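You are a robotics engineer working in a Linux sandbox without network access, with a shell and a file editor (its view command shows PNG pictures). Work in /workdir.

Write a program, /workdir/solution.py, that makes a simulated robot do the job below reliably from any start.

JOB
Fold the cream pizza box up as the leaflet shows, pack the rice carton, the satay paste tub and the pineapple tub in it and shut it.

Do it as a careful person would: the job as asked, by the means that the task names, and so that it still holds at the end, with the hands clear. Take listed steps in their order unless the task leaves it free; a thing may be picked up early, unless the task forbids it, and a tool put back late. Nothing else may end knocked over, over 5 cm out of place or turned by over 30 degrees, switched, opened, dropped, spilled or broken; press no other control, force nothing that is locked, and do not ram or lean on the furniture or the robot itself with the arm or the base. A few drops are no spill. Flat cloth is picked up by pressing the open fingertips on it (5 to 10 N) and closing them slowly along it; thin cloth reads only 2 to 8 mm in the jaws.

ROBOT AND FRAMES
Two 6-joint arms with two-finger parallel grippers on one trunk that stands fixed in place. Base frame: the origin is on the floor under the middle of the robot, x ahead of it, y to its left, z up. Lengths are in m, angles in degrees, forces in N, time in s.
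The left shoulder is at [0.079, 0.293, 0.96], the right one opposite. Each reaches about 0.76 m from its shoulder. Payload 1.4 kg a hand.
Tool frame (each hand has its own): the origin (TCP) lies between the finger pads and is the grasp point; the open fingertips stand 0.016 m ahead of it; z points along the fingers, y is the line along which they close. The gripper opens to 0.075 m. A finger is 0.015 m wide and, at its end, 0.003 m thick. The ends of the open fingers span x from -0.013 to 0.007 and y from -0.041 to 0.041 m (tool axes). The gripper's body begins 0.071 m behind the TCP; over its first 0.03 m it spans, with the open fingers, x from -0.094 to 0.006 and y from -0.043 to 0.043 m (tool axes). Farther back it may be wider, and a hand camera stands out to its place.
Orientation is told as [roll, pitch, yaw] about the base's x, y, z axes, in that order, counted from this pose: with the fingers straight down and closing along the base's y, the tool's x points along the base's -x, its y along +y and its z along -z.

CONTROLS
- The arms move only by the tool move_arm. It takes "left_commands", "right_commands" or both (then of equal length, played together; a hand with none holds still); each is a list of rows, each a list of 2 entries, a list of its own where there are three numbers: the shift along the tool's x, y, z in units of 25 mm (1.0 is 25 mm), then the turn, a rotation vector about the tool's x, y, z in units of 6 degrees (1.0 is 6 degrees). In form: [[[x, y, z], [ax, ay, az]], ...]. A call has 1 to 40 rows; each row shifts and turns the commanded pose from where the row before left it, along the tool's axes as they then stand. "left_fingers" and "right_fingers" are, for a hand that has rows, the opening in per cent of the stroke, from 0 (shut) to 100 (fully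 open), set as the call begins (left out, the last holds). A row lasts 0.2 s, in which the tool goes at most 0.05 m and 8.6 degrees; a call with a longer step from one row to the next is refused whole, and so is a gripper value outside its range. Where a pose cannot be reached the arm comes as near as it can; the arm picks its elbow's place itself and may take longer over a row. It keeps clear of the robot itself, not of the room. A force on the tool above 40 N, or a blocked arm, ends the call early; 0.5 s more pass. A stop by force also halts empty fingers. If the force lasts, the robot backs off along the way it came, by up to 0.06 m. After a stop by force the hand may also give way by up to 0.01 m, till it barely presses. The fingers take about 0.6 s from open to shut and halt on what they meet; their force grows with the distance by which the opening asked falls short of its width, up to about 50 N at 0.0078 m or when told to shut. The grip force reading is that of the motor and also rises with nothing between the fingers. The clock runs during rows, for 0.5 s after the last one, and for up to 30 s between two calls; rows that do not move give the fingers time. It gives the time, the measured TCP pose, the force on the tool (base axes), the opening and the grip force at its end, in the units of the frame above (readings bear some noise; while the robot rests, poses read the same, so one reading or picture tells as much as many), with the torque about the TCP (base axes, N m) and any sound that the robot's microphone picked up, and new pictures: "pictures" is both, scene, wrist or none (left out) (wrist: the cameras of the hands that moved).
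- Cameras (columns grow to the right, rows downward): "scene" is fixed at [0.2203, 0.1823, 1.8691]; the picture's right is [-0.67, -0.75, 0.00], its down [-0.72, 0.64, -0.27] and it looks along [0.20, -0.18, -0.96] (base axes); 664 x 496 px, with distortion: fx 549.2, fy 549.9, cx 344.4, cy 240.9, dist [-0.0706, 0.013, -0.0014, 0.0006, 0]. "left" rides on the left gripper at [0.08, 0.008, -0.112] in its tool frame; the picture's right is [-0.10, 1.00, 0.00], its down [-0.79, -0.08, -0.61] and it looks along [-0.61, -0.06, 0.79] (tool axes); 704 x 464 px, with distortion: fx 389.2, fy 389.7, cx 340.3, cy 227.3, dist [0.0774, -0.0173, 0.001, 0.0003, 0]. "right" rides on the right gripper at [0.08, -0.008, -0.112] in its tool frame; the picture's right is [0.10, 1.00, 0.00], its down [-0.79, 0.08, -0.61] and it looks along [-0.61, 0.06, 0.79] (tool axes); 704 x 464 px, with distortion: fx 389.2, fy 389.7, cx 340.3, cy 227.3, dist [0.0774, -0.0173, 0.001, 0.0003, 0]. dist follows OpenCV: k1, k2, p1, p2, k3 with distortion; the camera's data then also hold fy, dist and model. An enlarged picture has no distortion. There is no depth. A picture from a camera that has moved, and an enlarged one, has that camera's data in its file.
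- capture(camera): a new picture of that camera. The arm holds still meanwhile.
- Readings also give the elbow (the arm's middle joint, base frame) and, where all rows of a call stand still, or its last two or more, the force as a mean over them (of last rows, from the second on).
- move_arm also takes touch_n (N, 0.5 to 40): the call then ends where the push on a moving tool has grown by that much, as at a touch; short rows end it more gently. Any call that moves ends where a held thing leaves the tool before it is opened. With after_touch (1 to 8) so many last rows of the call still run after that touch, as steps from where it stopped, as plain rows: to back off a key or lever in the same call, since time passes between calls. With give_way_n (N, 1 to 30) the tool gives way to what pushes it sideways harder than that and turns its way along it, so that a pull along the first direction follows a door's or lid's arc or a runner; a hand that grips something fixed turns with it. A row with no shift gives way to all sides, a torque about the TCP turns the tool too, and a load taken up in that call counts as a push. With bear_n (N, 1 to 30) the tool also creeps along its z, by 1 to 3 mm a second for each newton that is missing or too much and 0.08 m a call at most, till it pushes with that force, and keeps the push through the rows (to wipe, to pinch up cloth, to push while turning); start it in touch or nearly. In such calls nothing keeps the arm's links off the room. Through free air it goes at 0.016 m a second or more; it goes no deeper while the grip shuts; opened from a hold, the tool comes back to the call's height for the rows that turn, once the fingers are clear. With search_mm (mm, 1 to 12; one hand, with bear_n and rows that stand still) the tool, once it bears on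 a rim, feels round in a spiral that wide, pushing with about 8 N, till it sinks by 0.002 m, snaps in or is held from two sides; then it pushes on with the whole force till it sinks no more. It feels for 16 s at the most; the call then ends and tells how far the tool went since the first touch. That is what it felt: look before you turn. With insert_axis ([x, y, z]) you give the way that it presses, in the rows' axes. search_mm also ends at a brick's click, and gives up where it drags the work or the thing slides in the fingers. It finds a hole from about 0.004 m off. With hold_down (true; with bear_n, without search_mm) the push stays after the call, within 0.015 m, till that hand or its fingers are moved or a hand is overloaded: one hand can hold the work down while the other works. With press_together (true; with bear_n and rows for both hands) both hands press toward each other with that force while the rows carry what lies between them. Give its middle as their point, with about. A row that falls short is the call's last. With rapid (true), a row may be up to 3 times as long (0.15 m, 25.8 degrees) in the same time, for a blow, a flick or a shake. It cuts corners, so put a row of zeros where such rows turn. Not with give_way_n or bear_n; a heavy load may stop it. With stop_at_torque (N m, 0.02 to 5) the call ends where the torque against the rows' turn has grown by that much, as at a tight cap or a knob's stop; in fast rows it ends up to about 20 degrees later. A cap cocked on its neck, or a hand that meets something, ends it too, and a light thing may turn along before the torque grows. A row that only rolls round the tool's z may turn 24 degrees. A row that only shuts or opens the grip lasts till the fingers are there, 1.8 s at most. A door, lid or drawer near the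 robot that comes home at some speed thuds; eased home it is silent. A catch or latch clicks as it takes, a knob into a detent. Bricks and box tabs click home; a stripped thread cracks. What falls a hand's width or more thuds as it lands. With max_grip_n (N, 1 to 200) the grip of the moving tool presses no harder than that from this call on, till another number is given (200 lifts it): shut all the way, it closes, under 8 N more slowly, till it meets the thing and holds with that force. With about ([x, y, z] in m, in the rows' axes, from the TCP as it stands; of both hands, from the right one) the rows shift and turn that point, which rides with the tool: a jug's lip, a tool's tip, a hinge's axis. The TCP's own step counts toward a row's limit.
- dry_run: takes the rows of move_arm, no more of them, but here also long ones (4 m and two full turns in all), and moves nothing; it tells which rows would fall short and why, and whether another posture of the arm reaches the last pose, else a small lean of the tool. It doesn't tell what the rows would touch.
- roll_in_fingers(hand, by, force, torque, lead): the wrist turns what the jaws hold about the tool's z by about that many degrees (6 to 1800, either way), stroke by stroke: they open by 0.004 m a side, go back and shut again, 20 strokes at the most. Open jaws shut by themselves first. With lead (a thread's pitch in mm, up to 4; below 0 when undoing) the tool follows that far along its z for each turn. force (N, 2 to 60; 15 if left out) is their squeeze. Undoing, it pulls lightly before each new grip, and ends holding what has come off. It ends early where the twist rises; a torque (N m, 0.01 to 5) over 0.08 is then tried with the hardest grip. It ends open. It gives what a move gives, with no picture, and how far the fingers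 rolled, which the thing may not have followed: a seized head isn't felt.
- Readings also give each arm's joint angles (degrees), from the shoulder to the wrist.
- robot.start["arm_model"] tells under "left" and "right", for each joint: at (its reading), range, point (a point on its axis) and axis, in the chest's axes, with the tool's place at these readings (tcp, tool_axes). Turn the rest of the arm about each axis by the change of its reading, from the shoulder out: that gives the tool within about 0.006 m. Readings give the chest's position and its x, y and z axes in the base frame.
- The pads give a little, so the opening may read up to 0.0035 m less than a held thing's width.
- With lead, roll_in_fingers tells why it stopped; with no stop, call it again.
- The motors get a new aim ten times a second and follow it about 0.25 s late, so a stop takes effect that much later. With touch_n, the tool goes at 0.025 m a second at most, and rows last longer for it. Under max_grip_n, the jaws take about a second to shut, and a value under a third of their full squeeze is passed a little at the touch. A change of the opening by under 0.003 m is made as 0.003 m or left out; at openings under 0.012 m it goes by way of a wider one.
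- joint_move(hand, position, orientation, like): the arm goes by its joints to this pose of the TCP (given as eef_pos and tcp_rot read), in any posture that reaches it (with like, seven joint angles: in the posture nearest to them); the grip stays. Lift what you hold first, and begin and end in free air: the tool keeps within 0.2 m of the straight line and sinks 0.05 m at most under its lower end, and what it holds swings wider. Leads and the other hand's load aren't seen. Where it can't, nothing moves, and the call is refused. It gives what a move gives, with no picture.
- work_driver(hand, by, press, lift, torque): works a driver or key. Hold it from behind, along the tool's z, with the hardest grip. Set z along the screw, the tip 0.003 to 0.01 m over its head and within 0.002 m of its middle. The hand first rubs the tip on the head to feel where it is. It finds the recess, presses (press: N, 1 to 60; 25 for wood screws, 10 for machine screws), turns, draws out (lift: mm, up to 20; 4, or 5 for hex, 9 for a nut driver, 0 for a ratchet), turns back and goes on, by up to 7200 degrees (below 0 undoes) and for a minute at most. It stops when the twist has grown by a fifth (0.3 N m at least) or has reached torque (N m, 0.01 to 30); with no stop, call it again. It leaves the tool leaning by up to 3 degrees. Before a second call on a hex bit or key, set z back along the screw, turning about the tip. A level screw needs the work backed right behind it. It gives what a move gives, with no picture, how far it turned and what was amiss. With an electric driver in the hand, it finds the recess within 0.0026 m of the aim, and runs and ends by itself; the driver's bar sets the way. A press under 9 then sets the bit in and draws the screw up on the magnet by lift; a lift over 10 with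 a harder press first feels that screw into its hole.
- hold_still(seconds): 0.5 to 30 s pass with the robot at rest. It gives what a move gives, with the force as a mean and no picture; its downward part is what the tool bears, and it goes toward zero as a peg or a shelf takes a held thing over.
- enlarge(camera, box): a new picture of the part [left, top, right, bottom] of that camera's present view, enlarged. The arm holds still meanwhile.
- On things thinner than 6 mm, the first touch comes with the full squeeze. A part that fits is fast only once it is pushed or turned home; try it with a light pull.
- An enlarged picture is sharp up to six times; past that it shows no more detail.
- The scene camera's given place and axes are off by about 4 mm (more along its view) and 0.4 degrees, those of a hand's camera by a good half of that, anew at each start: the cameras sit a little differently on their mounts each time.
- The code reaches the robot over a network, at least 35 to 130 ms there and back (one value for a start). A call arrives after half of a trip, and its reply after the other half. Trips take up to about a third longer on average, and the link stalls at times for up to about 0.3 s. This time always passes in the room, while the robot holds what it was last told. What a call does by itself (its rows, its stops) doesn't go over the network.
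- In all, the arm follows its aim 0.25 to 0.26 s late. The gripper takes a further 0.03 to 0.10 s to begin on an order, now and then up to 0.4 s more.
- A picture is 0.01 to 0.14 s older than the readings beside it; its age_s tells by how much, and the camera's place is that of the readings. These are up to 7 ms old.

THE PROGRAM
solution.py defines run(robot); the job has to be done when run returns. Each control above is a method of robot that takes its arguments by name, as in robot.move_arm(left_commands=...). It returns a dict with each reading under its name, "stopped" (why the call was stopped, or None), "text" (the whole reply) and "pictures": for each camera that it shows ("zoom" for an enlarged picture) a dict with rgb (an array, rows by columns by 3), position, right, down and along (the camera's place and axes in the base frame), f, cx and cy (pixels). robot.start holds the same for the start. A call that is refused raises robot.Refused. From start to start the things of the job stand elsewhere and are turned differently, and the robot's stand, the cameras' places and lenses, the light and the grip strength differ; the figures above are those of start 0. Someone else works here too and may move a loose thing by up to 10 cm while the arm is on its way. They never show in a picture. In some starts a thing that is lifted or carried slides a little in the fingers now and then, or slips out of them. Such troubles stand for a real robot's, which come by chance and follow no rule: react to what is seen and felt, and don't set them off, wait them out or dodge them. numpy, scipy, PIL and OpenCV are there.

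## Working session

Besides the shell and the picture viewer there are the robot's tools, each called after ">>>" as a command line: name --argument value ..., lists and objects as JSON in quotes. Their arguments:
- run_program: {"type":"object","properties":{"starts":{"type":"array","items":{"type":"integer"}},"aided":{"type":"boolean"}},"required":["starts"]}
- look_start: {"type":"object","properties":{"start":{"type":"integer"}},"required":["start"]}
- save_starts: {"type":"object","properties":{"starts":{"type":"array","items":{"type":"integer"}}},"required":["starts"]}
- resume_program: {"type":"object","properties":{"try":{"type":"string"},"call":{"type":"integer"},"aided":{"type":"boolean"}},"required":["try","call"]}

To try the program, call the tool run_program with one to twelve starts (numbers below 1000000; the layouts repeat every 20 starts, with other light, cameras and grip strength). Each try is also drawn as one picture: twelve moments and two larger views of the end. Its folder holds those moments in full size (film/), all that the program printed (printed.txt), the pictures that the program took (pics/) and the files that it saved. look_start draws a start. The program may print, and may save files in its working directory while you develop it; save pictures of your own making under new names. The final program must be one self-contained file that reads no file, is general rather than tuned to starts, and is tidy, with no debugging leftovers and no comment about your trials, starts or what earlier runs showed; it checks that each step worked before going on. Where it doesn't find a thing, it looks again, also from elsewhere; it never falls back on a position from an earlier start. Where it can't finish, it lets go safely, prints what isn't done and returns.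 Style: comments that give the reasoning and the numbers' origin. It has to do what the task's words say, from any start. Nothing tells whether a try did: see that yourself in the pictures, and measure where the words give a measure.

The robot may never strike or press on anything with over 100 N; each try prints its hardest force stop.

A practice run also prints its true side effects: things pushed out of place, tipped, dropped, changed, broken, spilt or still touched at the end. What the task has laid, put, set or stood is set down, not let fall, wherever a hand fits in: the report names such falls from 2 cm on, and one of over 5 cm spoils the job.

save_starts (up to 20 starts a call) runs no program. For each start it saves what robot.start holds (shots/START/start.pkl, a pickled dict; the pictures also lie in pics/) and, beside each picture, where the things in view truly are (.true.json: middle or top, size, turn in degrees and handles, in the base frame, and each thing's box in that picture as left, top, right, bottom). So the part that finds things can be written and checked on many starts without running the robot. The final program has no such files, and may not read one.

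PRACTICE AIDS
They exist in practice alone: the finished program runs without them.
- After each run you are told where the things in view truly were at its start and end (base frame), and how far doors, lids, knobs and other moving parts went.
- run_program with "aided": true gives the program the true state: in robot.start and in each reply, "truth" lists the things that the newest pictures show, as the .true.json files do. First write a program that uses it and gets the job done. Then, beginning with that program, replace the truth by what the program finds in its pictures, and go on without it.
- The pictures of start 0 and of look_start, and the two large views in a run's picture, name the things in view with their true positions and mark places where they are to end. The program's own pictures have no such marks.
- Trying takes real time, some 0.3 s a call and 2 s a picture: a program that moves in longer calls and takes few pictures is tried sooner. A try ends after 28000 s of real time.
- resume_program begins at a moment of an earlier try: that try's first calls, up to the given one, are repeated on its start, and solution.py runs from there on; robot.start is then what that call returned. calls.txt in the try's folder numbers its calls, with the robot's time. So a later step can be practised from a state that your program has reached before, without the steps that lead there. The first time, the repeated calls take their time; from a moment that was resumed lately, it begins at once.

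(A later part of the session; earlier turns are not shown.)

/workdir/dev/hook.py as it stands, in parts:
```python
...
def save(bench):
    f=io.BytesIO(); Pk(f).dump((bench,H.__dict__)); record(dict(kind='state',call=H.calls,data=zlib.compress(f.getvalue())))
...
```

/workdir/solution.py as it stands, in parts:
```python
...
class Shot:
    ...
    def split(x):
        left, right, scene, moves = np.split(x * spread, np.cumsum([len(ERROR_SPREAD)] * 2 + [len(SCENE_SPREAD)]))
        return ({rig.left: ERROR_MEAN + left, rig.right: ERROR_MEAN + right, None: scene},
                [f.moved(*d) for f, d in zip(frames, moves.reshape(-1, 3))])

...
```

View /tmp/in.png

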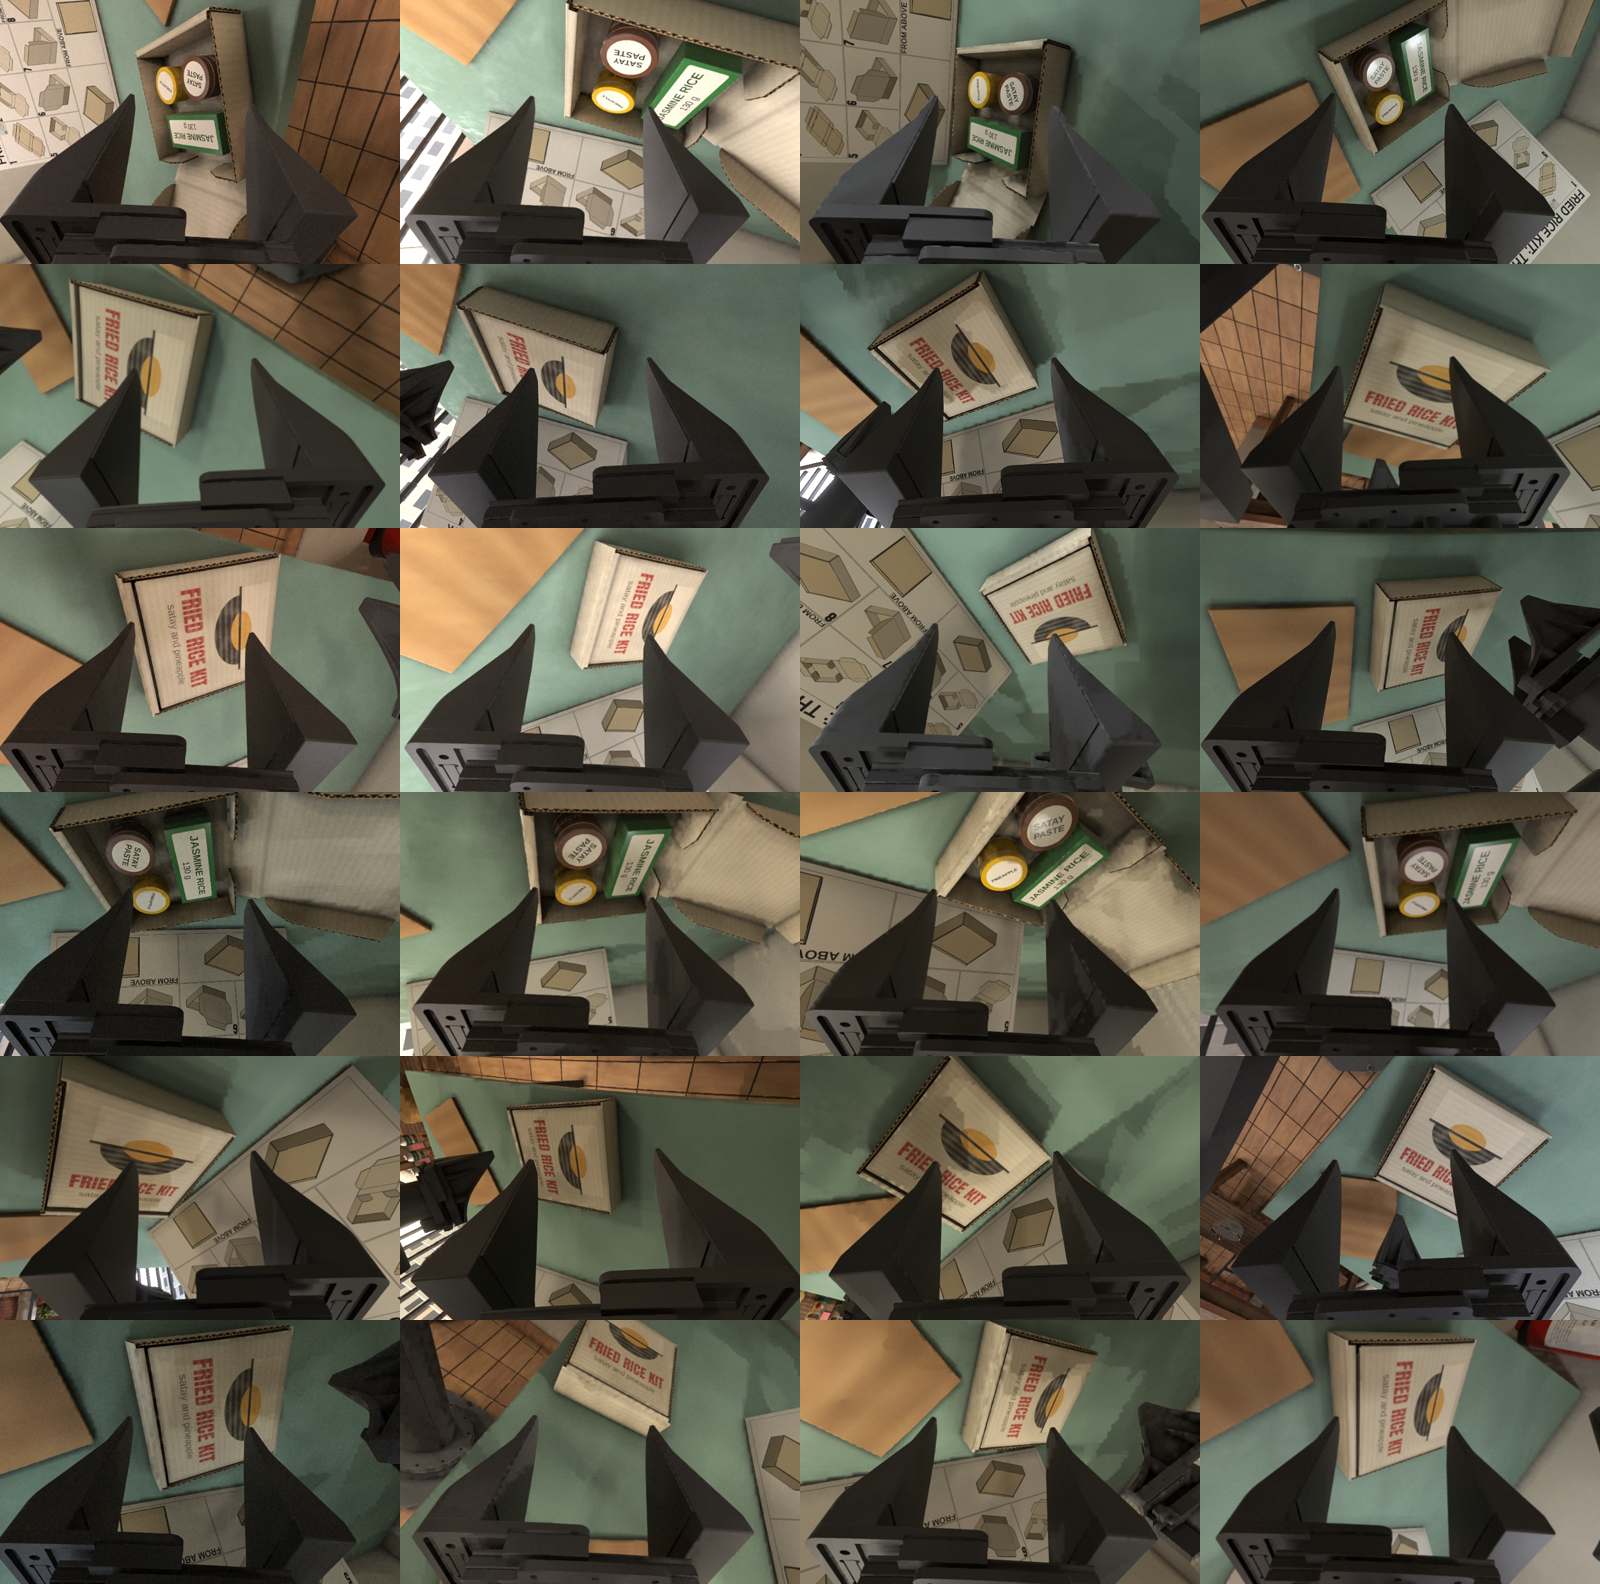

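```bash
cd /workdir; cmp solution.py runs/106_start100/solution.py && echo same; grep -nEi "\bstart [0-9]|layout|trial|earlier run|\bruns?\b.*show|debug|TODO|truth|open\(|pickle|\bprint\(|\btries\b.*#|practice|aided" solution.py | cut -c1-160; sed -n 1,50p solution.py
```

```text
same
2687:        print(setback)
2875:            print(f'{what}: {setback}')
2969:        print(f'Not done: {failure}, and all that comes after it.')
"""Folds the pizza box, packs the rice kit in it and shuts it.

The order is the leaflet's: sides, ears, front wall, inner wall, back wall and lid, wings and flap; then the three
things go in and the lid comes down. Folded card springs back, so each crease is bent well past its angle while
the other hand holds the box. Before each step the box is measured with the cameras, and the step is repeated
if the pictures afterwards show that it fell short.

Units: the base frame is in m; places on the box (its "flat" and "box" frames) are in mm; angles are in degrees.
"""
import re
from contextlib import contextmanager, suppress
from itertools import chain, islice, tee

import cv2
import numpy as np
from scipy.optimize import least_squares
from scipy.sparse.csgraph import dijkstra
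from scipy.spatial import ConvexHull, cKDTree
from scipy.spatial.transform import Rotation

A = np.array
X, Y, UP = np.eye(3)
TABLE = 0.74                # height of the table top, m


class Setback(Exception):
    """A step did not go as meant; it may be tried again after a new look."""


class LostHold(Setback):
    """What the fingers held has left them."""


class OutOfReach(Setback):
    """An arm has not got to where it was sent, though it has touched nothing."""


class Blocked(Setback):
    """A call has ended with an arm so far from its command that the robot has taken the push off."""


class NoWay(Setback):
    """The arms cannot do a step where the box now lies."""


class Moved(Setback):
    """The box is no longer where it was seen."""


class GiveUp(Exception):
```

>>> run_program --starts '[108,109,110,111,112,113,114,115]' --aided false

```text
start 108: the program ran to its end; ended at 1460 s after 953 calls; force stops 0; side effects: none; picture: runs/107_start108/film.png
truly, at the start (base frame, m): cream pizza box middle [0.403, 0.192, 0.742], turned 30.0 degrees; rice carton middle [0.385, -0.222, 0.764], turned 156.0 degrees; cream pizza box inside top [0.402, 0.193, 0.743], turned 30.0 degrees; satay paste tub middle [0.456, -0.064, 0.765], turned 156.0 degrees; pineapple tub middle [0.421, -0.142, 0.765], turned 156.0 degrees; cream pizza box left side middle [0.313, 0.139, 0.742], turned to -0.0 degrees (shut 90.0, open 0.0); cream pizza box front wall middle [0.458, 0.097, 0.742], turned to -0.0 degrees (shut 90.0, open 0.0); cream pizza box back wall middle [0.348, 0.286, 0.742], turned to -0.0 degrees (shut 90.0, open 0.0); cream pizza box left back ear middle [0.258, 0.233, 0.742], turned to -0.0 degrees (shut 90.0, open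 0.0); cream pizza box left front ear middle [0.369, 0.043, 0.742], turned to -0.0 degrees (shut 90.0, open 0.0); cream pizza box wall top middle [0.471, 0.075, 0.742], turned to 0.0 degrees (shut 90.0, open 0.0); cream pizza box right side middle [0.493, 0.244, 0.742], turned to -0.0 degrees (shut 90.0, open 0.0); cream pizza box inner wall middle [0.484, 0.053, 0.742], turned to 0.0 degrees (shut 90.0, open 0.0); rice kit board middle [0.421, -0.142, 0.744], turned 156.0 degrees; cream pizza box right back ear middle [0.438, 0.338, 0.742], turned to -0.0 degrees (shut 90.0, open 0.0); cream pizza box right front ear middle [0.549, 0.147, 0.742], turned to -0.0 degrees (shut 90.0, open 0.0)
truly, at the end (base frame, m): cream pizza box middle [0.39, 0.118, 0.741], turned -2.0 degrees; rice kit board middle [0.421, -0.142, 0.744], turned 156.0 degrees
truly, parts that move: cream pizza box left side turns from 90 (shut) to 0 (open) degrees: -0 at the start, -0 to 160.7 on the way, 89.5 at the end; cream pizza box front wall turns from 90 (shut) to 0 (open) degrees: -0 at the start, -0.1 to 93.1 on the way, 89.4 at the end; cream pizza box back wall turns from 90 (shut) to 0 (open) degrees: -0 at the start, -0.1 to 90.7 on the way, 88.6 at the end; cream pizza box left back ear turns from 90 (shut) to 0 (open) degrees: -0 at the start, -78.2 to 155.1 on the way, 91.6 at the end; cream pizza box left front ear turns from 90 (shut) to 0 (open) degrees: -0 at the start, -78.2 to 137.4 on the way, 89.6 at the end; cream pizza box wall top turns from 90 (shut) to 0 (open) degrees: 0 at the start, 0 to 98.6 on the way, 88 at the end; cream pizza box right side turns from 90 (shut) to 0 (open) degrees: -0 at the start, -0 to 143.2 on the way, 89.5 at the end; cream pizza box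 inner wall turns from 90 (shut) to 0 (open) degrees: 0 at the start, 0 to 107.7 on the way, 91.1 at the end
folding the side+: an arm fell short of its way
squaring the left side: no clear way for the right arm

start 109: the program ran to its end; ended at 1520 s after 1018 calls; force stops 0; side effects: none; picture: runs/107_start109/film.png
truly, at the start (base frame, m): cream pizza box middle [0.286, 0.176, 0.742], turned -17.0 degrees; rice carton middle [0.231, -0.244, 0.764], turned 132.0 degrees; cream pizza box inside top [0.287, 0.178, 0.743], turned -17.0 degrees; satay paste tub middle [0.359, -0.127, 0.765], turned 132.0 degrees; pineapple tub middle [0.296, -0.184, 0.765], turned 132.0 degrees; rice kit board middle [0.296, -0.184, 0.744], turned 132.0 degrees; cream pizza box front wall middle [0.253, 0.072, 0.742], turned to -0.0 degrees (shut 90.0, open 0.0); cream pizza box right side middle [0.385, 0.145, 0.742], turned to -0.0 degrees (shut 90.0, open 0.0); cream pizza box right front ear middle [0.352, 0.038, 0.742], turned to -0.0 degrees (shut 90.0, open 0.0); cream pizza box wall top middle [0.246, 0.047, 0.742], turned to 0.0 degrees (shut 90.0, open 0.0); cream pizza box inner wall middle [0.238, 0.023, 0.742], turned to 0.0 degrees (shut 90.0, open 0.0); cream pizza box left side middle [0.187, 0.207, 0.742], turned to -0.0 degrees (shut 90.0, open 0.0); cream pizza box back wall middle [0.319, 0.28, 0.742], turned to -0.0 degrees (shut 90.0, open 0.0); cream pizza box right back ear middle [0.418, 0.249, 0.742], turned to -0.0 degrees (shut 90.0, open 0.0); cream pizza box left back ear middle [0.219, 0.311, 0.742], turned to -0.0 degrees (shut 90.0, open 0.0); pizza box leaflet middle [0.642, 0.109, 0.873], turned -107.0 degrees
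truly, at the end (base frame, m): cream pizza box middle [0.384, 0.07, 0.741], turned 9.0 degrees; cream pizza box inside top [0.384, 0.071, 0.743], turned 9.0 degrees; rice kit board middle [0.298, -0.185, 0.744], turned 133.0 degrees; cream pizza box left back ear middle [0.315, 0.142, 0.764], turned to 90.9 degrees (shut 90.0, open 0.0); cream pizza box back wall middle [0.37, 0.156, 0.764], turned to 87.4 degrees (shut 90.0, open 0.0); cream pizza box lid middle [0.383, 0.076, 0.786], turned to 93.0 degrees (shut 90.0, open 0.0); cream pizza box left lid wing middle [0.307, 0.061, 0.769], turned to 88.2 degrees (shut 90.0, open 0.0); cream pizza box left side middle [0.304, 0.057, 0.764], turned to 89.5 degrees (shut 90.0, open 0.0)
truly, parts that move: cream pizza box front wall turns from 90 (shut) to 0 (open) degrees: -0 at the start, -11.6 to 94.1 on the way, 89.4 at the end; cream pizza box right side turns from 90 (shut) to 0 (open) degrees: -0 at the start, -0 to 140.8 on the way, 89.5 at the end; cream pizza box right front ear turns from 90 (shut) to 0 (open) degrees: -0 at the start, -12.6 to 146.5 on the way, 89.6 at the end; cream pizza box wall top turns from 90 (shut) to 0 (open) degrees: 0 at the start, 0 to 99 on the way, 83.1 at the end; cream pizza box inner wall turns from 90 (shut) to 0 (open) degrees: 0 at the start, 0 to 110.8 on the way, 95.9 at the end; cream pizza box left side turns from 90 (shut) to 0 (open) degrees: -0 at the start, -0 to 161.1 on the way, 89.5 at the end; cream pizza box back wall turns from 90 (shut) to 0 (open) degrees: -0 at the start, -0.1 to 90.7 on the way, 87.4 at the end; cream pizza box right back ear turns from 90 (shut) to 0 (open) degrees: -0 at the start, -12.6 to 157.1 on the way, 90.9 at the end
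packing the rice carton: the rice carton is out of reach
packing the rice carton: the rice carton is out of reach
packing the rice carton: the rice carton is out of reach

start 110: the program ran to its end; ended at 1308 s after 903 calls; force stops 0; side effects: none; picture: runs/107_start110/film.png
truly, at the start (base frame, m): cream pizza box middle [0.329, 0.077, 0.742], turned 18.0 degrees; rice carton middle [0.454, -0.315, 0.764], turned -145.0 degrees; cream pizza box inside top [0.328, 0.078, 0.743], turned 18.0 degrees; satay paste tub middle [0.355, -0.173, 0.765], turned -145.0 degrees; pineapple tub middle [0.404, -0.243, 0.765], turned -145.0 degrees; cream pizza box left side middle [0.23, 0.044, 0.742], turned to -0.0 degrees (shut 90.0, open 0.0); cream pizza box left front ear middle [0.265, -0.062, 0.742], turned to -0.0 degrees (shut 90.0, open 0.0); cream pizza box front wall middle [0.363, -0.027, 0.742], turned to -0.0 degrees (shut 90.0, open 0.0); cream pizza box wall top middle [0.371, -0.052, 0.742], turned to 0.0 degrees (shut 90.0, open 0.0); cream pizza box left back ear middle [0.196, 0.147, 0.742], turned to -0.0 degrees (shut 90.0, open 0.0); cream pizza box inner wall middle [0.379, -0.076, 0.742], turned to 0.0 degrees (shut 90.0, open 0.0); cream pizza box back wall middle [0.294, 0.18, 0.742], turned to -0.0 degrees (shut 90.0, open 0.0); rice kit board middle [0.404, -0.243, 0.744], turned -145.0 degrees; cream pizza box right side middle [0.428, 0.109, 0.742], turned to -0.0 degrees (shut 90.0, open 0.0); cream pizza box right front ear middle [0.462, 0.003, 0.742], turned to -0.0 degrees (shut 90.0, open 0.0); cream pizza box right back ear middle [0.393, 0.212, 0.742], turned to -0.0 degrees (shut 90.0, open 0.0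)
truly, at the end (base frame, m): cream pizza box middle [0.387, 0.054, 0.741], turned 9.0 degrees; cream pizza box inside top [0.386, 0.056, 0.743], turned 9.0 degrees; rice kit board middle [0.404, -0.243, 0.744], turned -145.0 degrees; cream pizza box left back ear middle [0.319, 0.128, 0.764], turned to 89.4 degrees (shut 90.0, open 0.0); cream pizza box back wall middle [0.374, 0.141, 0.764], turned to 87.2 degrees (shut 90.0, open 0.0); cream pizza box lid middle [0.386, 0.061, 0.786], turned to 92.9 degrees (shut 90.0, open 0.0); cream pizza box left lid wing middle [0.309, 0.047, 0.769], turned to 88.1 degrees (shut 90.0, open 0.0); cream pizza box left side middle [0.306, 0.042, 0.764], turned to 89.5 degrees (shut 90.0, open 0.0); cream pizza box left front ear middle [0.347, -0.036, 0.764], turned to 89.6 degrees (shut 90.0, open 0.0)
truly, parts that move: cream pizza box left side turns from 90 (shut) to 0 (open) degrees: -0 at the start, -0 to 160.5 on the way, 89.5 at the end; cream pizza box left front ear turns from 90 (shut) to 0 (open) degrees: -0 at the start, -77.5 to 156 on the way, 89.6 at the end; cream pizza box front wall turns from 90 (shut) to 0 (open) degrees: -0 at the start, -1.7 to 91.1 on the way, 89.4 at the end; cream pizza box wall top turns from 90 (shut) to 0 (open) degrees: 0 at the start, 0 to 98.5 on the way, 87.9 at the end; cream pizza box left back ear turns from 90 (shut) to 0 (open) degrees: -0 at the start, -77.4 to 155.5 on the way, 89.4 at the end; cream pizza box inner wall turns from 90 (shut) to 0 (open) degrees: 0 at the start, 0 to 110.2 on the way, 91.2 at the end; cream pizza box back wall turns from 90 (shut) to 0 (open) degrees: -0 at the start, -0.1 to 90.6 on the way, 87.2 at the end; cream pizza box right side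 turns from 90 (shut) to 0 (open) degrees: -0 at the start, -0 to 159.5 on the way, 90.1 at the end

start 111: the program ran to its end; ended at 1309 s after 856 calls; force stops 0; side effects: none; picture: runs/107_start111/film.png
truly, at the start (base frame, m): cream pizza box middle [0.484, 0.032, 0.742], turned 5.0 degrees; rice carton middle [0.291, -0.282, 0.764], turned 95.0 degrees; cream pizza box inside top [0.483, 0.034, 0.743], turned 5.0 degrees; satay paste tub middle [0.464, -0.268, 0.765], turned 95.0 degrees; pineapple tub middle [0.379, -0.275, 0.765], turned 95.0 degrees; rice kit board middle [0.379, -0.275, 0.744], turned 95.0 degrees; cream pizza box left side middle [0.38, 0.023, 0.742], turned to -0.0 degrees (shut 90.0, open 0.0); cream pizza box left back ear middle [0.371, 0.131, 0.742], turned to -0.0 degrees (shut 90.0, open 0.0); cream pizza box left front ear middle [0.39, -0.088, 0.742], turned to 0.0 degrees (shut 90.0, open 0.0); cream pizza box left lid wing middle [0.371, 0.239, 0.741], turned to 0.0 degrees (shut 90.0, open 0.0); cream pizza box back wall middle [0.474, 0.141, 0.742], turned to -0.0 degrees (shut 90.0, open 0.0); cream pizza box front wall middle [0.493, -0.077, 0.742], turned to -0.0 degrees (shut 90.0, open 0.0); cream pizza box inner wall middle [0.498, -0.128, 0.742], turned to 0.0 degrees (shut 90.0, open 0.0); cream pizza box wall top middle [0.495, -0.103, 0.742], turned to 0.0 degrees (shut 90.0, open 0.0); cream pizza box lid middle [0.465, 0.245, 0.741], turned to 0.0 degrees (shut 90.0, open 0.0); cream pizza box right side middle [0.587, 0.041, 0.742], turned to -0.0 degrees (shut 90.0, open 0.0)
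truly, at the end (base frame, m): cream pizza box middle [0.388, 0.059, 0.741], turned 9.0 degrees; cream pizza box inside top [0.388, 0.06, 0.743], turned 9.0 degrees; rice kit board middle [0.379, -0.275, 0.744], turned 95.0 degrees; cream pizza box left back ear middle [0.32, 0.133, 0.764], turned to 89.4 degrees (shut 90.0, open 0.0); cream pizza box back wall middle [0.375, 0.145, 0.764], turned to 87.1 degrees (shut 90.0, open 0.0); cream pizza box lid middle [0.387, 0.066, 0.787], turned to 92.2 degrees (shut 90.0, open 0.0); cream pizza box left lid wing middle [0.311, 0.051, 0.77], turned to 88.4 degrees (shut 90.0, open 0.0); cream pizza box left side middle [0.307, 0.046, 0.764], turned to 89.5 degrees (shut 90.0, open 0.0)
truly, parts that move: cream pizza box left side turns from 90 (shut) to 0 (open) degrees: -0 at the start, -0 to 160.6 on the way, 89.5 at the end; cream pizza box left back ear turns from 90 (shut) to 0 (open) degrees: -0 at the start, -77.7 to 154.5 on the way, 89.4 at the end; cream pizza box left front ear turns from 90 (shut) to 0 (open) degrees: 0 at the start, -77.8 to 155.2 on the way, 89.6 at the end; cream pizza box left lid wing turns from 90 (shut) to 0 (open) degrees: 0 at the start, 0 to 162.7 on the way, 88.4 at the end; cream pizza box back wall turns from 90 (shut) to 0 (open) degrees: -0 at the start, -0.1 to 90.7 on the way, 87.1 at the end; cream pizza box front wall turns from 90 (shut) to 0 (open) degrees: -0 at the start, -0 to 91.4 on the way, 89.4 at the end; cream pizza box inner wall turns from 90 (shut) to 0 (open) degrees: 0 at the start, 0 to 108.9 on the way, 97 at the end; cream pizza box wall top turns from 90 (shut) to 0 (open) degrees: 0 at the start, 0 to 98.3 on the way, 82 at the end

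start 112: the program ran to its end; ended at 361 s after 199 calls; force stops 0; side effects: none; picture: runs/107_start112/film.png
truly, at the start (base frame, m): cream pizza box middle [0.405, 0.131, 0.742], turned 32.0 degrees; rice carton middle [0.486, -0.267, 0.764], turned 157.0 degrees; cream pizza box inside top [0.404, 0.133, 0.743], turned 32.0 degrees; satay paste tub middle [0.552, -0.108, 0.765], turned 157.0 degrees; pineapple tub middle [0.52, -0.186, 0.765], turned 157.0 degrees; cream pizza box left side middle [0.316, 0.077, 0.742], turned to -0.0 degrees (shut 90.0, open 0.0); cream pizza box left back ear middle [0.259, 0.169, 0.742], turned to -0.0 degrees (shut 90.0, open 0.0); cream pizza box left front ear middle [0.375, -0.018, 0.742], turned to -0.0 degrees (shut 90.0, open 0.0); cream pizza box front wall middle [0.462, 0.038, 0.742], turned to -0.0 degrees (shut 90.0, open 0.0); cream pizza box back wall middle [0.347, 0.224, 0.742], turned to -0.0 degrees (shut 90.0, open 0.0); cream pizza box wall top middle [0.476, 0.017, 0.742], turned to 0.0 degrees (shut 90.0, open 0.0); cream pizza box inner wall middle [0.49, -0.005, 0.742], turned to 0.0 degrees (shut 90.0, open 0.0); cream pizza box right side middle [0.493, 0.186, 0.742], turned to -0.0 degrees (shut 90.0, open 0.0); cream pizza box left lid wing middle [0.211, 0.266, 0.741], turned to 0.0 degrees (shut 90.0, open 0.0); cream pizza box right back ear middle [0.436, 0.278, 0.742], turned to -0.0 degrees (shut 90.0, open 0.0); cream pizza box right front ear middle [0.552, 0.091, 0.742], turned to -0.0 degrees (shut 90.0, open 0.0)
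truly, at the end (base frame, m): cream pizza box middle [0.388, 0.136, 0.742], turned 0.0 degrees; rice carton middle [0.486, -0.267, 0.764], turned 157.0 degrees; cream pizza box inside top [0.388, 0.138, 0.743], turned 0.0 degrees; pineapple tub middle [0.52, -0.186, 0.765], turned 157.0 degrees; cream pizza box right back ear middle [0.492, 0.245, 0.742], turned to 0.4 degrees (shut 90.0, open 0.0); cream pizza box wall top middle [0.389, 0.001, 0.742], turned to 0.3 degrees (shut 90.0, open 0.0); cream pizza box front wall middle [0.389, 0.027, 0.742], turned to -0.0 degrees (shut 90.0, open 0.0); cream pizza box inner wall middle [0.389, -0.025, 0.742], turned to 0.0 degrees (shut 90.0, open 0.0); cream pizza box right side middle [0.493, 0.136, 0.742], turned to 0.0 degrees (shut 90.0, open 0.0); cream pizza box right front ear middle [0.493, 0.025, 0.742], turned to 0.1 degrees (shut 90.0, open 0.0); cream pizza box right lid wing middle [0.482, 0.353, 0.742], turned to 0.2 degrees (shut 90.0, open 0.0); cream pizza box back wall middle [0.388, 0.245, 0.742], turned to 0.0 degrees (shut 90.0, open 0.0); cream pizza box left front ear middle [0.285, 0.024, 0.742], turned to 0.1 degrees (shut 90.0, open 0.0); cream pizza box lid middle [0.388, 0.349, 0.742], turned to -0.1 degrees (shut 90.0, open 0.0); cream pizza box left side middle [0.284, 0.136, 0.742], turned to 0.1 degrees (shut 90.0, open 0.0); rice kit board middle [0.52, -0.186, 0.744], turned 157.0 degrees
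truly, parts that move: cream pizza box left side turns from 90 (shut) to 0 (open) degrees: -0 at the start, -0 to 0.1 on the way, 0.1 at the end; cream pizza box left back ear turns from 90 (shut) to 0 (open) degrees: -0 at the start, -0 to -0 on the way, 0 at the end; cream pizza box left front ear turns from 90 (shut) to 0 (open) degrees: -0 at the start, -0 to 0.1 on the way, 0.1 at the end; cream pizza box front wall turns from 90 (shut) to 0 (open) degrees: -0 at the start, -0 to -0 on the way, -0 at the end; cream pizza box back wall turns from 90 (shut) to 0 (open) degrees: -0 at the start, -0.1 to 0.1 on the way, 0 at the end; cream pizza box wall top turns from 90 (shut) to 0 (open) degrees: 0 at the start, 0 to 0.3 on the way, 0.3 at the end; cream pizza box inner wall turns from 90 (shut) to 0 (open) degrees: 0 at the start, 0 to 0 on the way, 0 at the end; cream pizza box right side turns from 90 (shut) to 0 (open) degrees: -0 at the start, -0 to 0.2 on the way, 0 at the end
Not done: folding the side+, and all that comes after it.

start 113: the program ran to its end; ended at 1330 s after 888 calls; force stops 0; side effects: none; picture: runs/107_start113/film.png
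truly, at the start (base frame, m): cream pizza box middle [0.555, 0.2, 0.742], turned 17.0 degrees; rice carton middle [0.518, -0.31, 0.764], turned -151.0 degrees; cream pizza box inside top [0.555, 0.202, 0.743], turned 17.0 degrees; satay paste tub middle [0.435, -0.159, 0.765], turned -151.0 degrees; pineapple tub middle [0.476, -0.233, 0.765], turned -151.0 degrees; cream pizza box left side middle [0.456, 0.169, 0.742], turned to -0.0 degrees (shut 90.0, open 0.0); cream pizza box left back ear middle [0.424, 0.273, 0.742], turned to -0.0 degrees (shut 90.0, open 0.0); cream pizza box left front ear middle [0.489, 0.062, 0.742], turned to 0.0 degrees (shut 90.0, open 0.0); cream pizza box left lid wing middle [0.401, 0.378, 0.741], turned to 0.0 degrees (shut 90.0, open 0.0); cream pizza box back wall middle [0.523, 0.304, 0.742], turned to -0.0 degrees (shut 90.0, open 0.0); cream pizza box front wall middle [0.588, 0.096, 0.742], turned to -0.0 degrees (shut 90.0, open 0.0); cream pizza box wall top middle [0.596, 0.071, 0.742], turned to 0.0 degrees (shut 90.0, open 0.0); rice kit board middle [0.476, -0.233, 0.744], turned -151.0 degrees; cream pizza box lid middle [0.492, 0.403, 0.741], turned to 0.0 degrees (shut 90.0, open 0.0); cream pizza box inner wall middle [0.603, 0.046, 0.742], turned to 0.0 degrees (shut 90.0, open 0.0); cream pizza box right side middle [0.655, 0.231, 0.742], turned to -0.0 degrees (shut 90.0, open 0.0)
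truly, at the end (base frame, m): cream pizza box middle [0.411, 0.042, 0.741], turned 7.0 degrees; cream pizza box inside top [0.411, 0.044, 0.743], turned 7.0 degrees; rice kit board middle [0.476, -0.233, 0.744], turned -151.0 degrees; cream pizza box left back ear middle [0.344, 0.116, 0.764], turned to 92.3 degrees (shut 90.0, open 0.0); cream pizza box back wall middle [0.399, 0.129, 0.764], turned to 87.7 degrees (shut 90.0, open 0.0); cream pizza box left front ear middle [0.369, -0.048, 0.764], turned to 89.6 degrees (shut 90.0, open 0.0); cream pizza box left lid wing middle [0.333, 0.036, 0.767], turned to 88.2 degrees (shut 90.0, open 0.0); cream pizza box lid middle [0.41, 0.049, 0.785], turned to 93.5 degrees (shut 90.0, open 0.0); cream pizza box left side middle [0.33, 0.031, 0.764], turned to 89.5 degrees (shut 90.0, open 0.0)
truly, parts that move: cream pizza box left side turns from 90 (shut) to 0 (open) degrees: -0 at the start, -0.1 to 160.5 on the way, 89.5 at the end; cream pizza box left back ear turns from 90 (shut) to 0 (open) degrees: -0 at the start, -77.4 to 158.5 on the way, 92.3 at the end; cream pizza box left front ear turns from 90 (shut) to 0 (open) degrees: 0 at the start, -77.4 to 142.6 on the way, 89.6 at the end; cream pizza box left lid wing turns from 90 (shut) to 0 (open) degrees: 0 at the start, -0.4 to 163.6 on the way, 88.2 at the end; cream pizza box back wall turns from 90 (shut) to 0 (open) degrees: -0 at the start, -0.1 to 90.7 on the way, 87.7 at the end; cream pizza box front wall turns from 90 (shut) to 0 (open) degrees: -0 at the start, -0 to 91 on the way, 89.4 at the end; cream pizza box wall top turns from 90 (shut) to 0 (open) degrees: 0 at the start, 0 to 98.4 on the way, 84.3 at the end; cream pizza box lid turns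 from 90 (shut) to 0 (open) degrees: 0 at the start, -2.8 to 93.5 on the way, 93.5 at the end

start 114: the program ran to its end; ended at 1279 s after 849 calls; force stops 0; side effects: none; picture: runs/107_start114/film.png
truly, at the start (base frame, m): cream pizza box middle [0.385, 0.036, 0.742], turned -4.0 degrees; rice carton middle [0.541, -0.269, 0.764], turned -99.0 degrees; cream pizza box inside top [0.385, 0.038, 0.743], turned -4.0 degrees; satay paste tub middle [0.37, -0.243, 0.765], turned -99.0 degrees; pineapple tub middle [0.454, -0.256, 0.765], turned -99.0 degrees; cream pizza box left side middle [0.281, 0.043, 0.742], turned to -0.0 degrees (shut 90.0, open 0.0); cream pizza box left front ear middle [0.274, -0.069, 0.742], turned to -0.0 degrees (shut 90.0, open 0.0); cream pizza box left back ear middle [0.288, 0.151, 0.742], turned to -0.0 degrees (shut 90.0, open 0.0); cream pizza box front wall middle [0.377, -0.073, 0.742], turned to -0.0 degrees (shut 90.0, open 0.0); cream pizza box back wall middle [0.392, 0.145, 0.742], turned to -0.0 degrees (shut 90.0, open 0.0); cream pizza box wall top middle [0.376, -0.099, 0.742], turned to 0.0 degrees (shut 90.0, open 0.0); cream pizza box inner wall middle [0.374, -0.124, 0.742], turned to 0.0 degrees (shut 90.0, open 0.0); cream pizza box right side middle [0.489, 0.029, 0.742], turned to -0.0 degrees (shut 90.0, open 0.0); cream pizza box left lid wing middle [0.305, 0.258, 0.741], turned to 0.0 degrees (shut 90.0, open 0.0); cream pizza box right front ear middle [0.481, -0.083, 0.742], turned to -0.0 degrees (shut 90.0, open 0.0); cream pizza box right back ear middle [0.496, 0.137, 0.742], turned to -0.0 degrees (shut 90.0, open 0.0)
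truly, at the end (base frame, m): cream pizza box middle [0.384, 0.062, 0.741], turned 9.0 degrees; cream pizza box inside top [0.383, 0.064, 0.743], turned 9.0 degrees; rice kit board middle [0.454, -0.256, 0.744], turned -99.0 degrees; cream pizza box left back ear middle [0.316, 0.135, 0.764], turned to 91.7 degrees (shut 90.0, open 0.0); cream pizza box back wall middle [0.37, 0.149, 0.764], turned to 87.6 degrees (shut 90.0, open 0.0); cream pizza box right back ear middle [0.427, 0.152, 0.764], turned to 91.8 degrees (shut 90.0, open 0.0); cream pizza box lid middle [0.383, 0.069, 0.785], turned to 93.4 degrees (shut 90.0, open 0.0); cream pizza box left lid wing middle [0.306, 0.055, 0.768], turned to 88.2 degrees (shut 90.0, open 0.0); cream pizza box left side middle [0.303, 0.05, 0.764], turned to 89.6 degrees (shut 90.0, open 0.0); cream pizza box right lid wing middle [0.46, 0.078, 0.768], turned to 88.0 degrees (shut 90.0, open 0.0)
truly, parts that move: cream pizza box left side turns from 90 (shut) to 0 (open) degrees: -0 at the start, -0 to 160.9 on the way, 89.6 at the end; cream pizza box left front ear turns from 90 (shut) to 0 (open) degrees: -0 at the start, -78.7 to 141.2 on the way, 89.6 at the end; cream pizza box left back ear turns from 90 (shut) to 0 (open) degrees: -0 at the start, -78.7 to 156.8 on the way, 91.7 at the end; cream pizza box front wall turns from 90 (shut) to 0 (open) degrees: -0 at the start, -1.4 to 91.7 on the way, 89.4 at the end; cream pizza box back wall turns from 90 (shut) to 0 (open) degrees: -0 at the start, -0 to 90.7 on the way, 87.6 at the end; cream pizza box wall top turns from 90 (shut) to 0 (open) degrees: 0 at the start, 0 to 98.4 on the way, 80.4 at the end; cream pizza box inner wall turns from 90 (shut)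 to 0 (open) degrees: 0 at the start, 0 to 111.4 on the way, 98.5 at the end; cream pizza box right side turns from 90 (shut) to 0 (open) degrees: -0 at the start, -0 to 141.5 on the way, 89.5 at the end

start 115: the program ran to its end; ended at 1408 s after 923 calls; force stops 0; side effects: none; picture: runs/107_start115/film.png
truly, at the start (base frame, m): cream pizza box middle [0.535, 0.075, 0.742], turned 31.0 degrees; rice carton middle [0.565, -0.296, 0.764], turned -117.0 degrees; cream pizza box inside top [0.534, 0.077, 0.743], turned 31.0 degrees; satay paste tub middle [0.411, -0.217, 0.765], turned -117.0 degrees; pineapple tub middle [0.487, -0.256, 0.765], turned -117.0 degrees; cream pizza box left back ear middle [0.39, 0.114, 0.742], turned to -0.0 degrees (shut 90.0, open 0.0); cream pizza box left side middle [0.446, 0.021, 0.742], turned to -0.0 degrees (shut 90.0, open 0.0); cream pizza box left lid wing middle [0.342, 0.21, 0.741], turned to 0.0 degrees (shut 90.0, open 0.0); cream pizza box back wall middle [0.478, 0.168, 0.742], turned to -0.0 degrees (shut 90.0, open 0.0); cream pizza box left front ear middle [0.505, -0.074, 0.742], turned to -0.0 degrees (shut 90.0, open 0.0); cream pizza box lid middle [0.424, 0.257, 0.741], turned to 0.0 degrees (shut 90.0, open 0.0); cream pizza box lid flap middle [0.372, 0.342, 0.741], turned to -0.0 degrees (shut 90.0, open 0.0); cream pizza box front wall middle [0.592, -0.018, 0.742], turned to -0.0 degrees (shut 90.0, open 0.0); cream pizza box wall top middle [0.606, -0.04, 0.742], turned to 0.0 degrees (shut 90.0, open 0.0); cream pizza box right back ear middle [0.567, 0.222, 0.742], turned to -0.0 degrees (shut 90.0, open 0.0); rice kit board middle [0.487, -0.256, 0.744],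 turned -117.0 degrees
truly, at the end (base frame, m): cream pizza box middle [0.414, 0.052, 0.741], turned 7.0 degrees; cream pizza box inside top [0.414, 0.053, 0.743], turned 7.0 degrees; rice kit board middle [0.487, -0.256, 0.744], turned -117.0 degrees; cream pizza box left back ear middle [0.348, 0.127, 0.764], turned to 90.0 degrees (shut 90.0, open 0.0); cream pizza box back wall middle [0.403, 0.139, 0.764], turned to 87.3 degrees (shut 90.0, open 0.0); cream pizza box right back ear middle [0.459, 0.141, 0.764], turned to 90.0 degrees (shut 90.0, open 0.0); cream pizza box left lid wing middle [0.337, 0.046, 0.768], turned to 88.3 degrees (shut 90.0, open 0.0); cream pizza box lid middle [0.413, 0.059, 0.785], turned to 93.5 degrees (shut 90.0, open 0.0); cream pizza box left side middle [0.333, 0.041, 0.764], turned to 89.6 degrees (shut 90.0, open 0.0)
truly, parts that move: cream pizza box left back ear turns from 90 (shut) to 0 (open) degrees: -0 at the start, -77.9 to 153.8 on the way, 90 at the end; cream pizza box left side turns from 90 (shut) to 0 (open) degrees: -0 at the start, -0.1 to 160.7 on the way, 89.6 at the end; cream pizza box left lid wing turns from 90 (shut) to 0 (open) degrees: 0 at the start, 0 to 162.3 on the way, 88.3 at the end; cream pizza box back wall turns from 90 (shut) to 0 (open) degrees: -0 at the start, -0.1 to 90.6 on the way, 87.3 at the end; cream pizza box left front ear turns from 90 (shut) to 0 (open) degrees: -0 at the start, -78 to 155.9 on the way, 89.6 at the end; cream pizza box lid turns from 90 (shut) to 0 (open) degrees: 0 at the start, -1.9 to 94.9 on the way, 93.5 at the end; cream pizza box lid flap turns from 90 (shut) to 0 (open) degrees: -0 at the start, -20 to 133.6 on the way, 86.2 at the end; cream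 pizza box front wall turns from 90 (shut) to 0 (open) degrees: -0 at the start, -0 to 91.5 on the way, 89.4 at the end
```

```bash
cd /workdir; cmp solution.py bak/solution_106.py && echo unchanged; python3 - <<'EOF'
from PIL import Image
import glob,os
S=[108,109,110,111,113,114,115]
W=Image.new('RGB',(1600,6*264))
for k,s in enumerate(S):
    P=sorted(glob.glob(f'/workdir/runs/107_start{s}/pics/*.png'),key=lambda p:int(os.path.basename(p).split('_')[0]))
    for j,i in enumerate((-7,-3,-2)):
        W.paste(Image.open(P[i]).resize((400,264)),(400*(k%4),264*(j+3*(k//4))))
W.save('/tmp/in2.png')
EOF
ls runs/107_start112/pics | tr '\n' ' '; echo; sed -n '95,199p' runs/107_start112/calls.txt | awk '{printf "%s:%s:%s ", $1,$2,$4}'
```

```text
unchanged
000_left.json 000_left.png 000_right.json 000_right.png 000_scene.json 000_scene.png 006_scene.json 006_scene.png 009_zoom.json 009_zoom.png 012_left.json 012_left.png 014_left.json 014_left.png 017_left.json 017_left.png 019_left.json 019_left.png 021_left.json 021_left.png 024_left.json 024_left.png 028_right.json 028_right.png 030_right.json 030_right.png 032_right.json 032_right.png 035_right.json 035_right.png 038_right.json 038_right.png 040_right.json 040_right.png 043_zoom.json 043_zoom.png 044_scene.json 044_scene.png 046_right.json 046_right.png 047_zoom.json 047_zoom.png 052_left.json 052_left.png 053_zoom.json 053_zoom.png 071_left.json 071_left.png 073_right.json 073_right.png 074_zoom.json 074_zoom.png 078_left.json 078_left.png 079_zoom.json 079_zoom.png 097_left.json 097_left.png 099_right.json 099_right.png 100_zoom.json 100_zoom.png 104_zoom.json 104_zoom.png 106_left.json 106_left.png 109_left.json 109_left.png 111_left.json 111_left.png 114_left.json 114_left.png 117_right.json 117_right.png 120_right.json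 120_right.png 122_right.json 122_right.png 124_right.json 124_right.png 127_zoom.json 127_zoom.png 130_left.json 130_left.png 131_zoom.json 131_zoom.png 148_right.json 148_right.png 151_left.json 151_left.png 152_zoom.json 152_zoom.png 155_left.json 155_left.png 156_zoom.json 156_zoom.png 173_right.json 173_right.png 176_left.json 176_left.png 177_zoom.json 177_zoom.png 179_left.json 179_left.png 180_zoom.json 180_zoom.png 198_right.json 198_right.png 201_left.json 201_left.png 202_zoom.json 202_zoom.png 204_left.json 204_left.png 205_zoom.json 205_zoom.png 221_right.json 221_right.png 224_left.json 224_left.png 225_zoom.json 225_zoom.png 
95:167.4:move_arm 96:170.8:move_arm 97:170.9:capture 98:173.6:move_arm 99:173.6:capture 100:179.1:move_arm 101:179.1:capture 102:180.8:move_arm 103:180.8:capture 104:186.3:move_arm 105:186.3:enlarge 106:206.9:move_arm 107:206.9:capture 108:207.0:enlarge 109:208.2:move_arm 110:209.0:move_arm 111:209.7:move_arm 112:211.9:move_arm 113:213.4:move_arm 114:218.1:move_arm 115:218.8:move_arm 116:219.5:move_arm 117:221.9:move_arm 118:225.5:move_arm 119:231.1:move_arm 120:234.8:move_arm 121:237.0:move_arm 122:239.3:move_arm 123:239.4:capture 124:240.6:move_arm 125:241.9:move_arm 126:242.0:capture 127:242.1:enlarge 128:244.7:move_arm 129:244.8:capture 130:244.9:enlarge 131:246.1:move_arm 132:246.8:move_arm 133:247.5:move_arm 134:249.7:move_arm 135:251.4:move_arm 136:253.2:move_arm 137:254.0:move_arm 138:254.7:move_arm 139:256.9:move_arm 140:260.4:move_arm 141:266.2:move_arm 142:269.9:move_arm 143:272.5:move_arm 144:274.1:move_arm 145:274.2:capture 146:275.6:move_arm 147:277.0:move_arm 148:277.0:capture 149:277.1:enlarge 150:280.6:move_arm 151:280.6:capture 152:280.7:enlarge 153:281.9:move_arm 154:282.8:move_arm 155:283.6:move_arm 156:285.7:move_arm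 157:287.4:move_arm 158:289.3:move_arm 159:290.0:move_arm 160:290.7:move_arm 161:291.5:move_arm 162:293.8:move_arm 163:297.4:move_arm 164:302.9:move_arm 165:306.5:move_arm 166:308.8:move_arm 167:310.5:move_arm 168:310.6:capture 169:311.8:move_arm 170:313.8:move_arm 171:313.8:capture 172:313.9:enlarge 173:320.3:move_arm 174:320.4:capture 175:320.5:enlarge 176:321.7:move_arm 177:322.4:move_arm 178:324.6:move_arm 179:326.3:move_arm 180:328.1:move_arm 181:328.9:move_arm 182:329.6:move_arm 183:331.8:move_arm 184:335.3:move_arm 185:341.1:move_arm 186:344.8:move_arm 187:347.4:move_arm 188:349.5:move_arm 189:349.5:capture 190:350.9:move_arm 191:352.1:move_arm 192:352.2:capture 193:352.3:enlarge 194:353.9:move_arm 195:355.3:move_arm 196:357.0:move_arm 197:357.8:move_arm 198:359.1:move_arm 199:360.8:move_arm 
```

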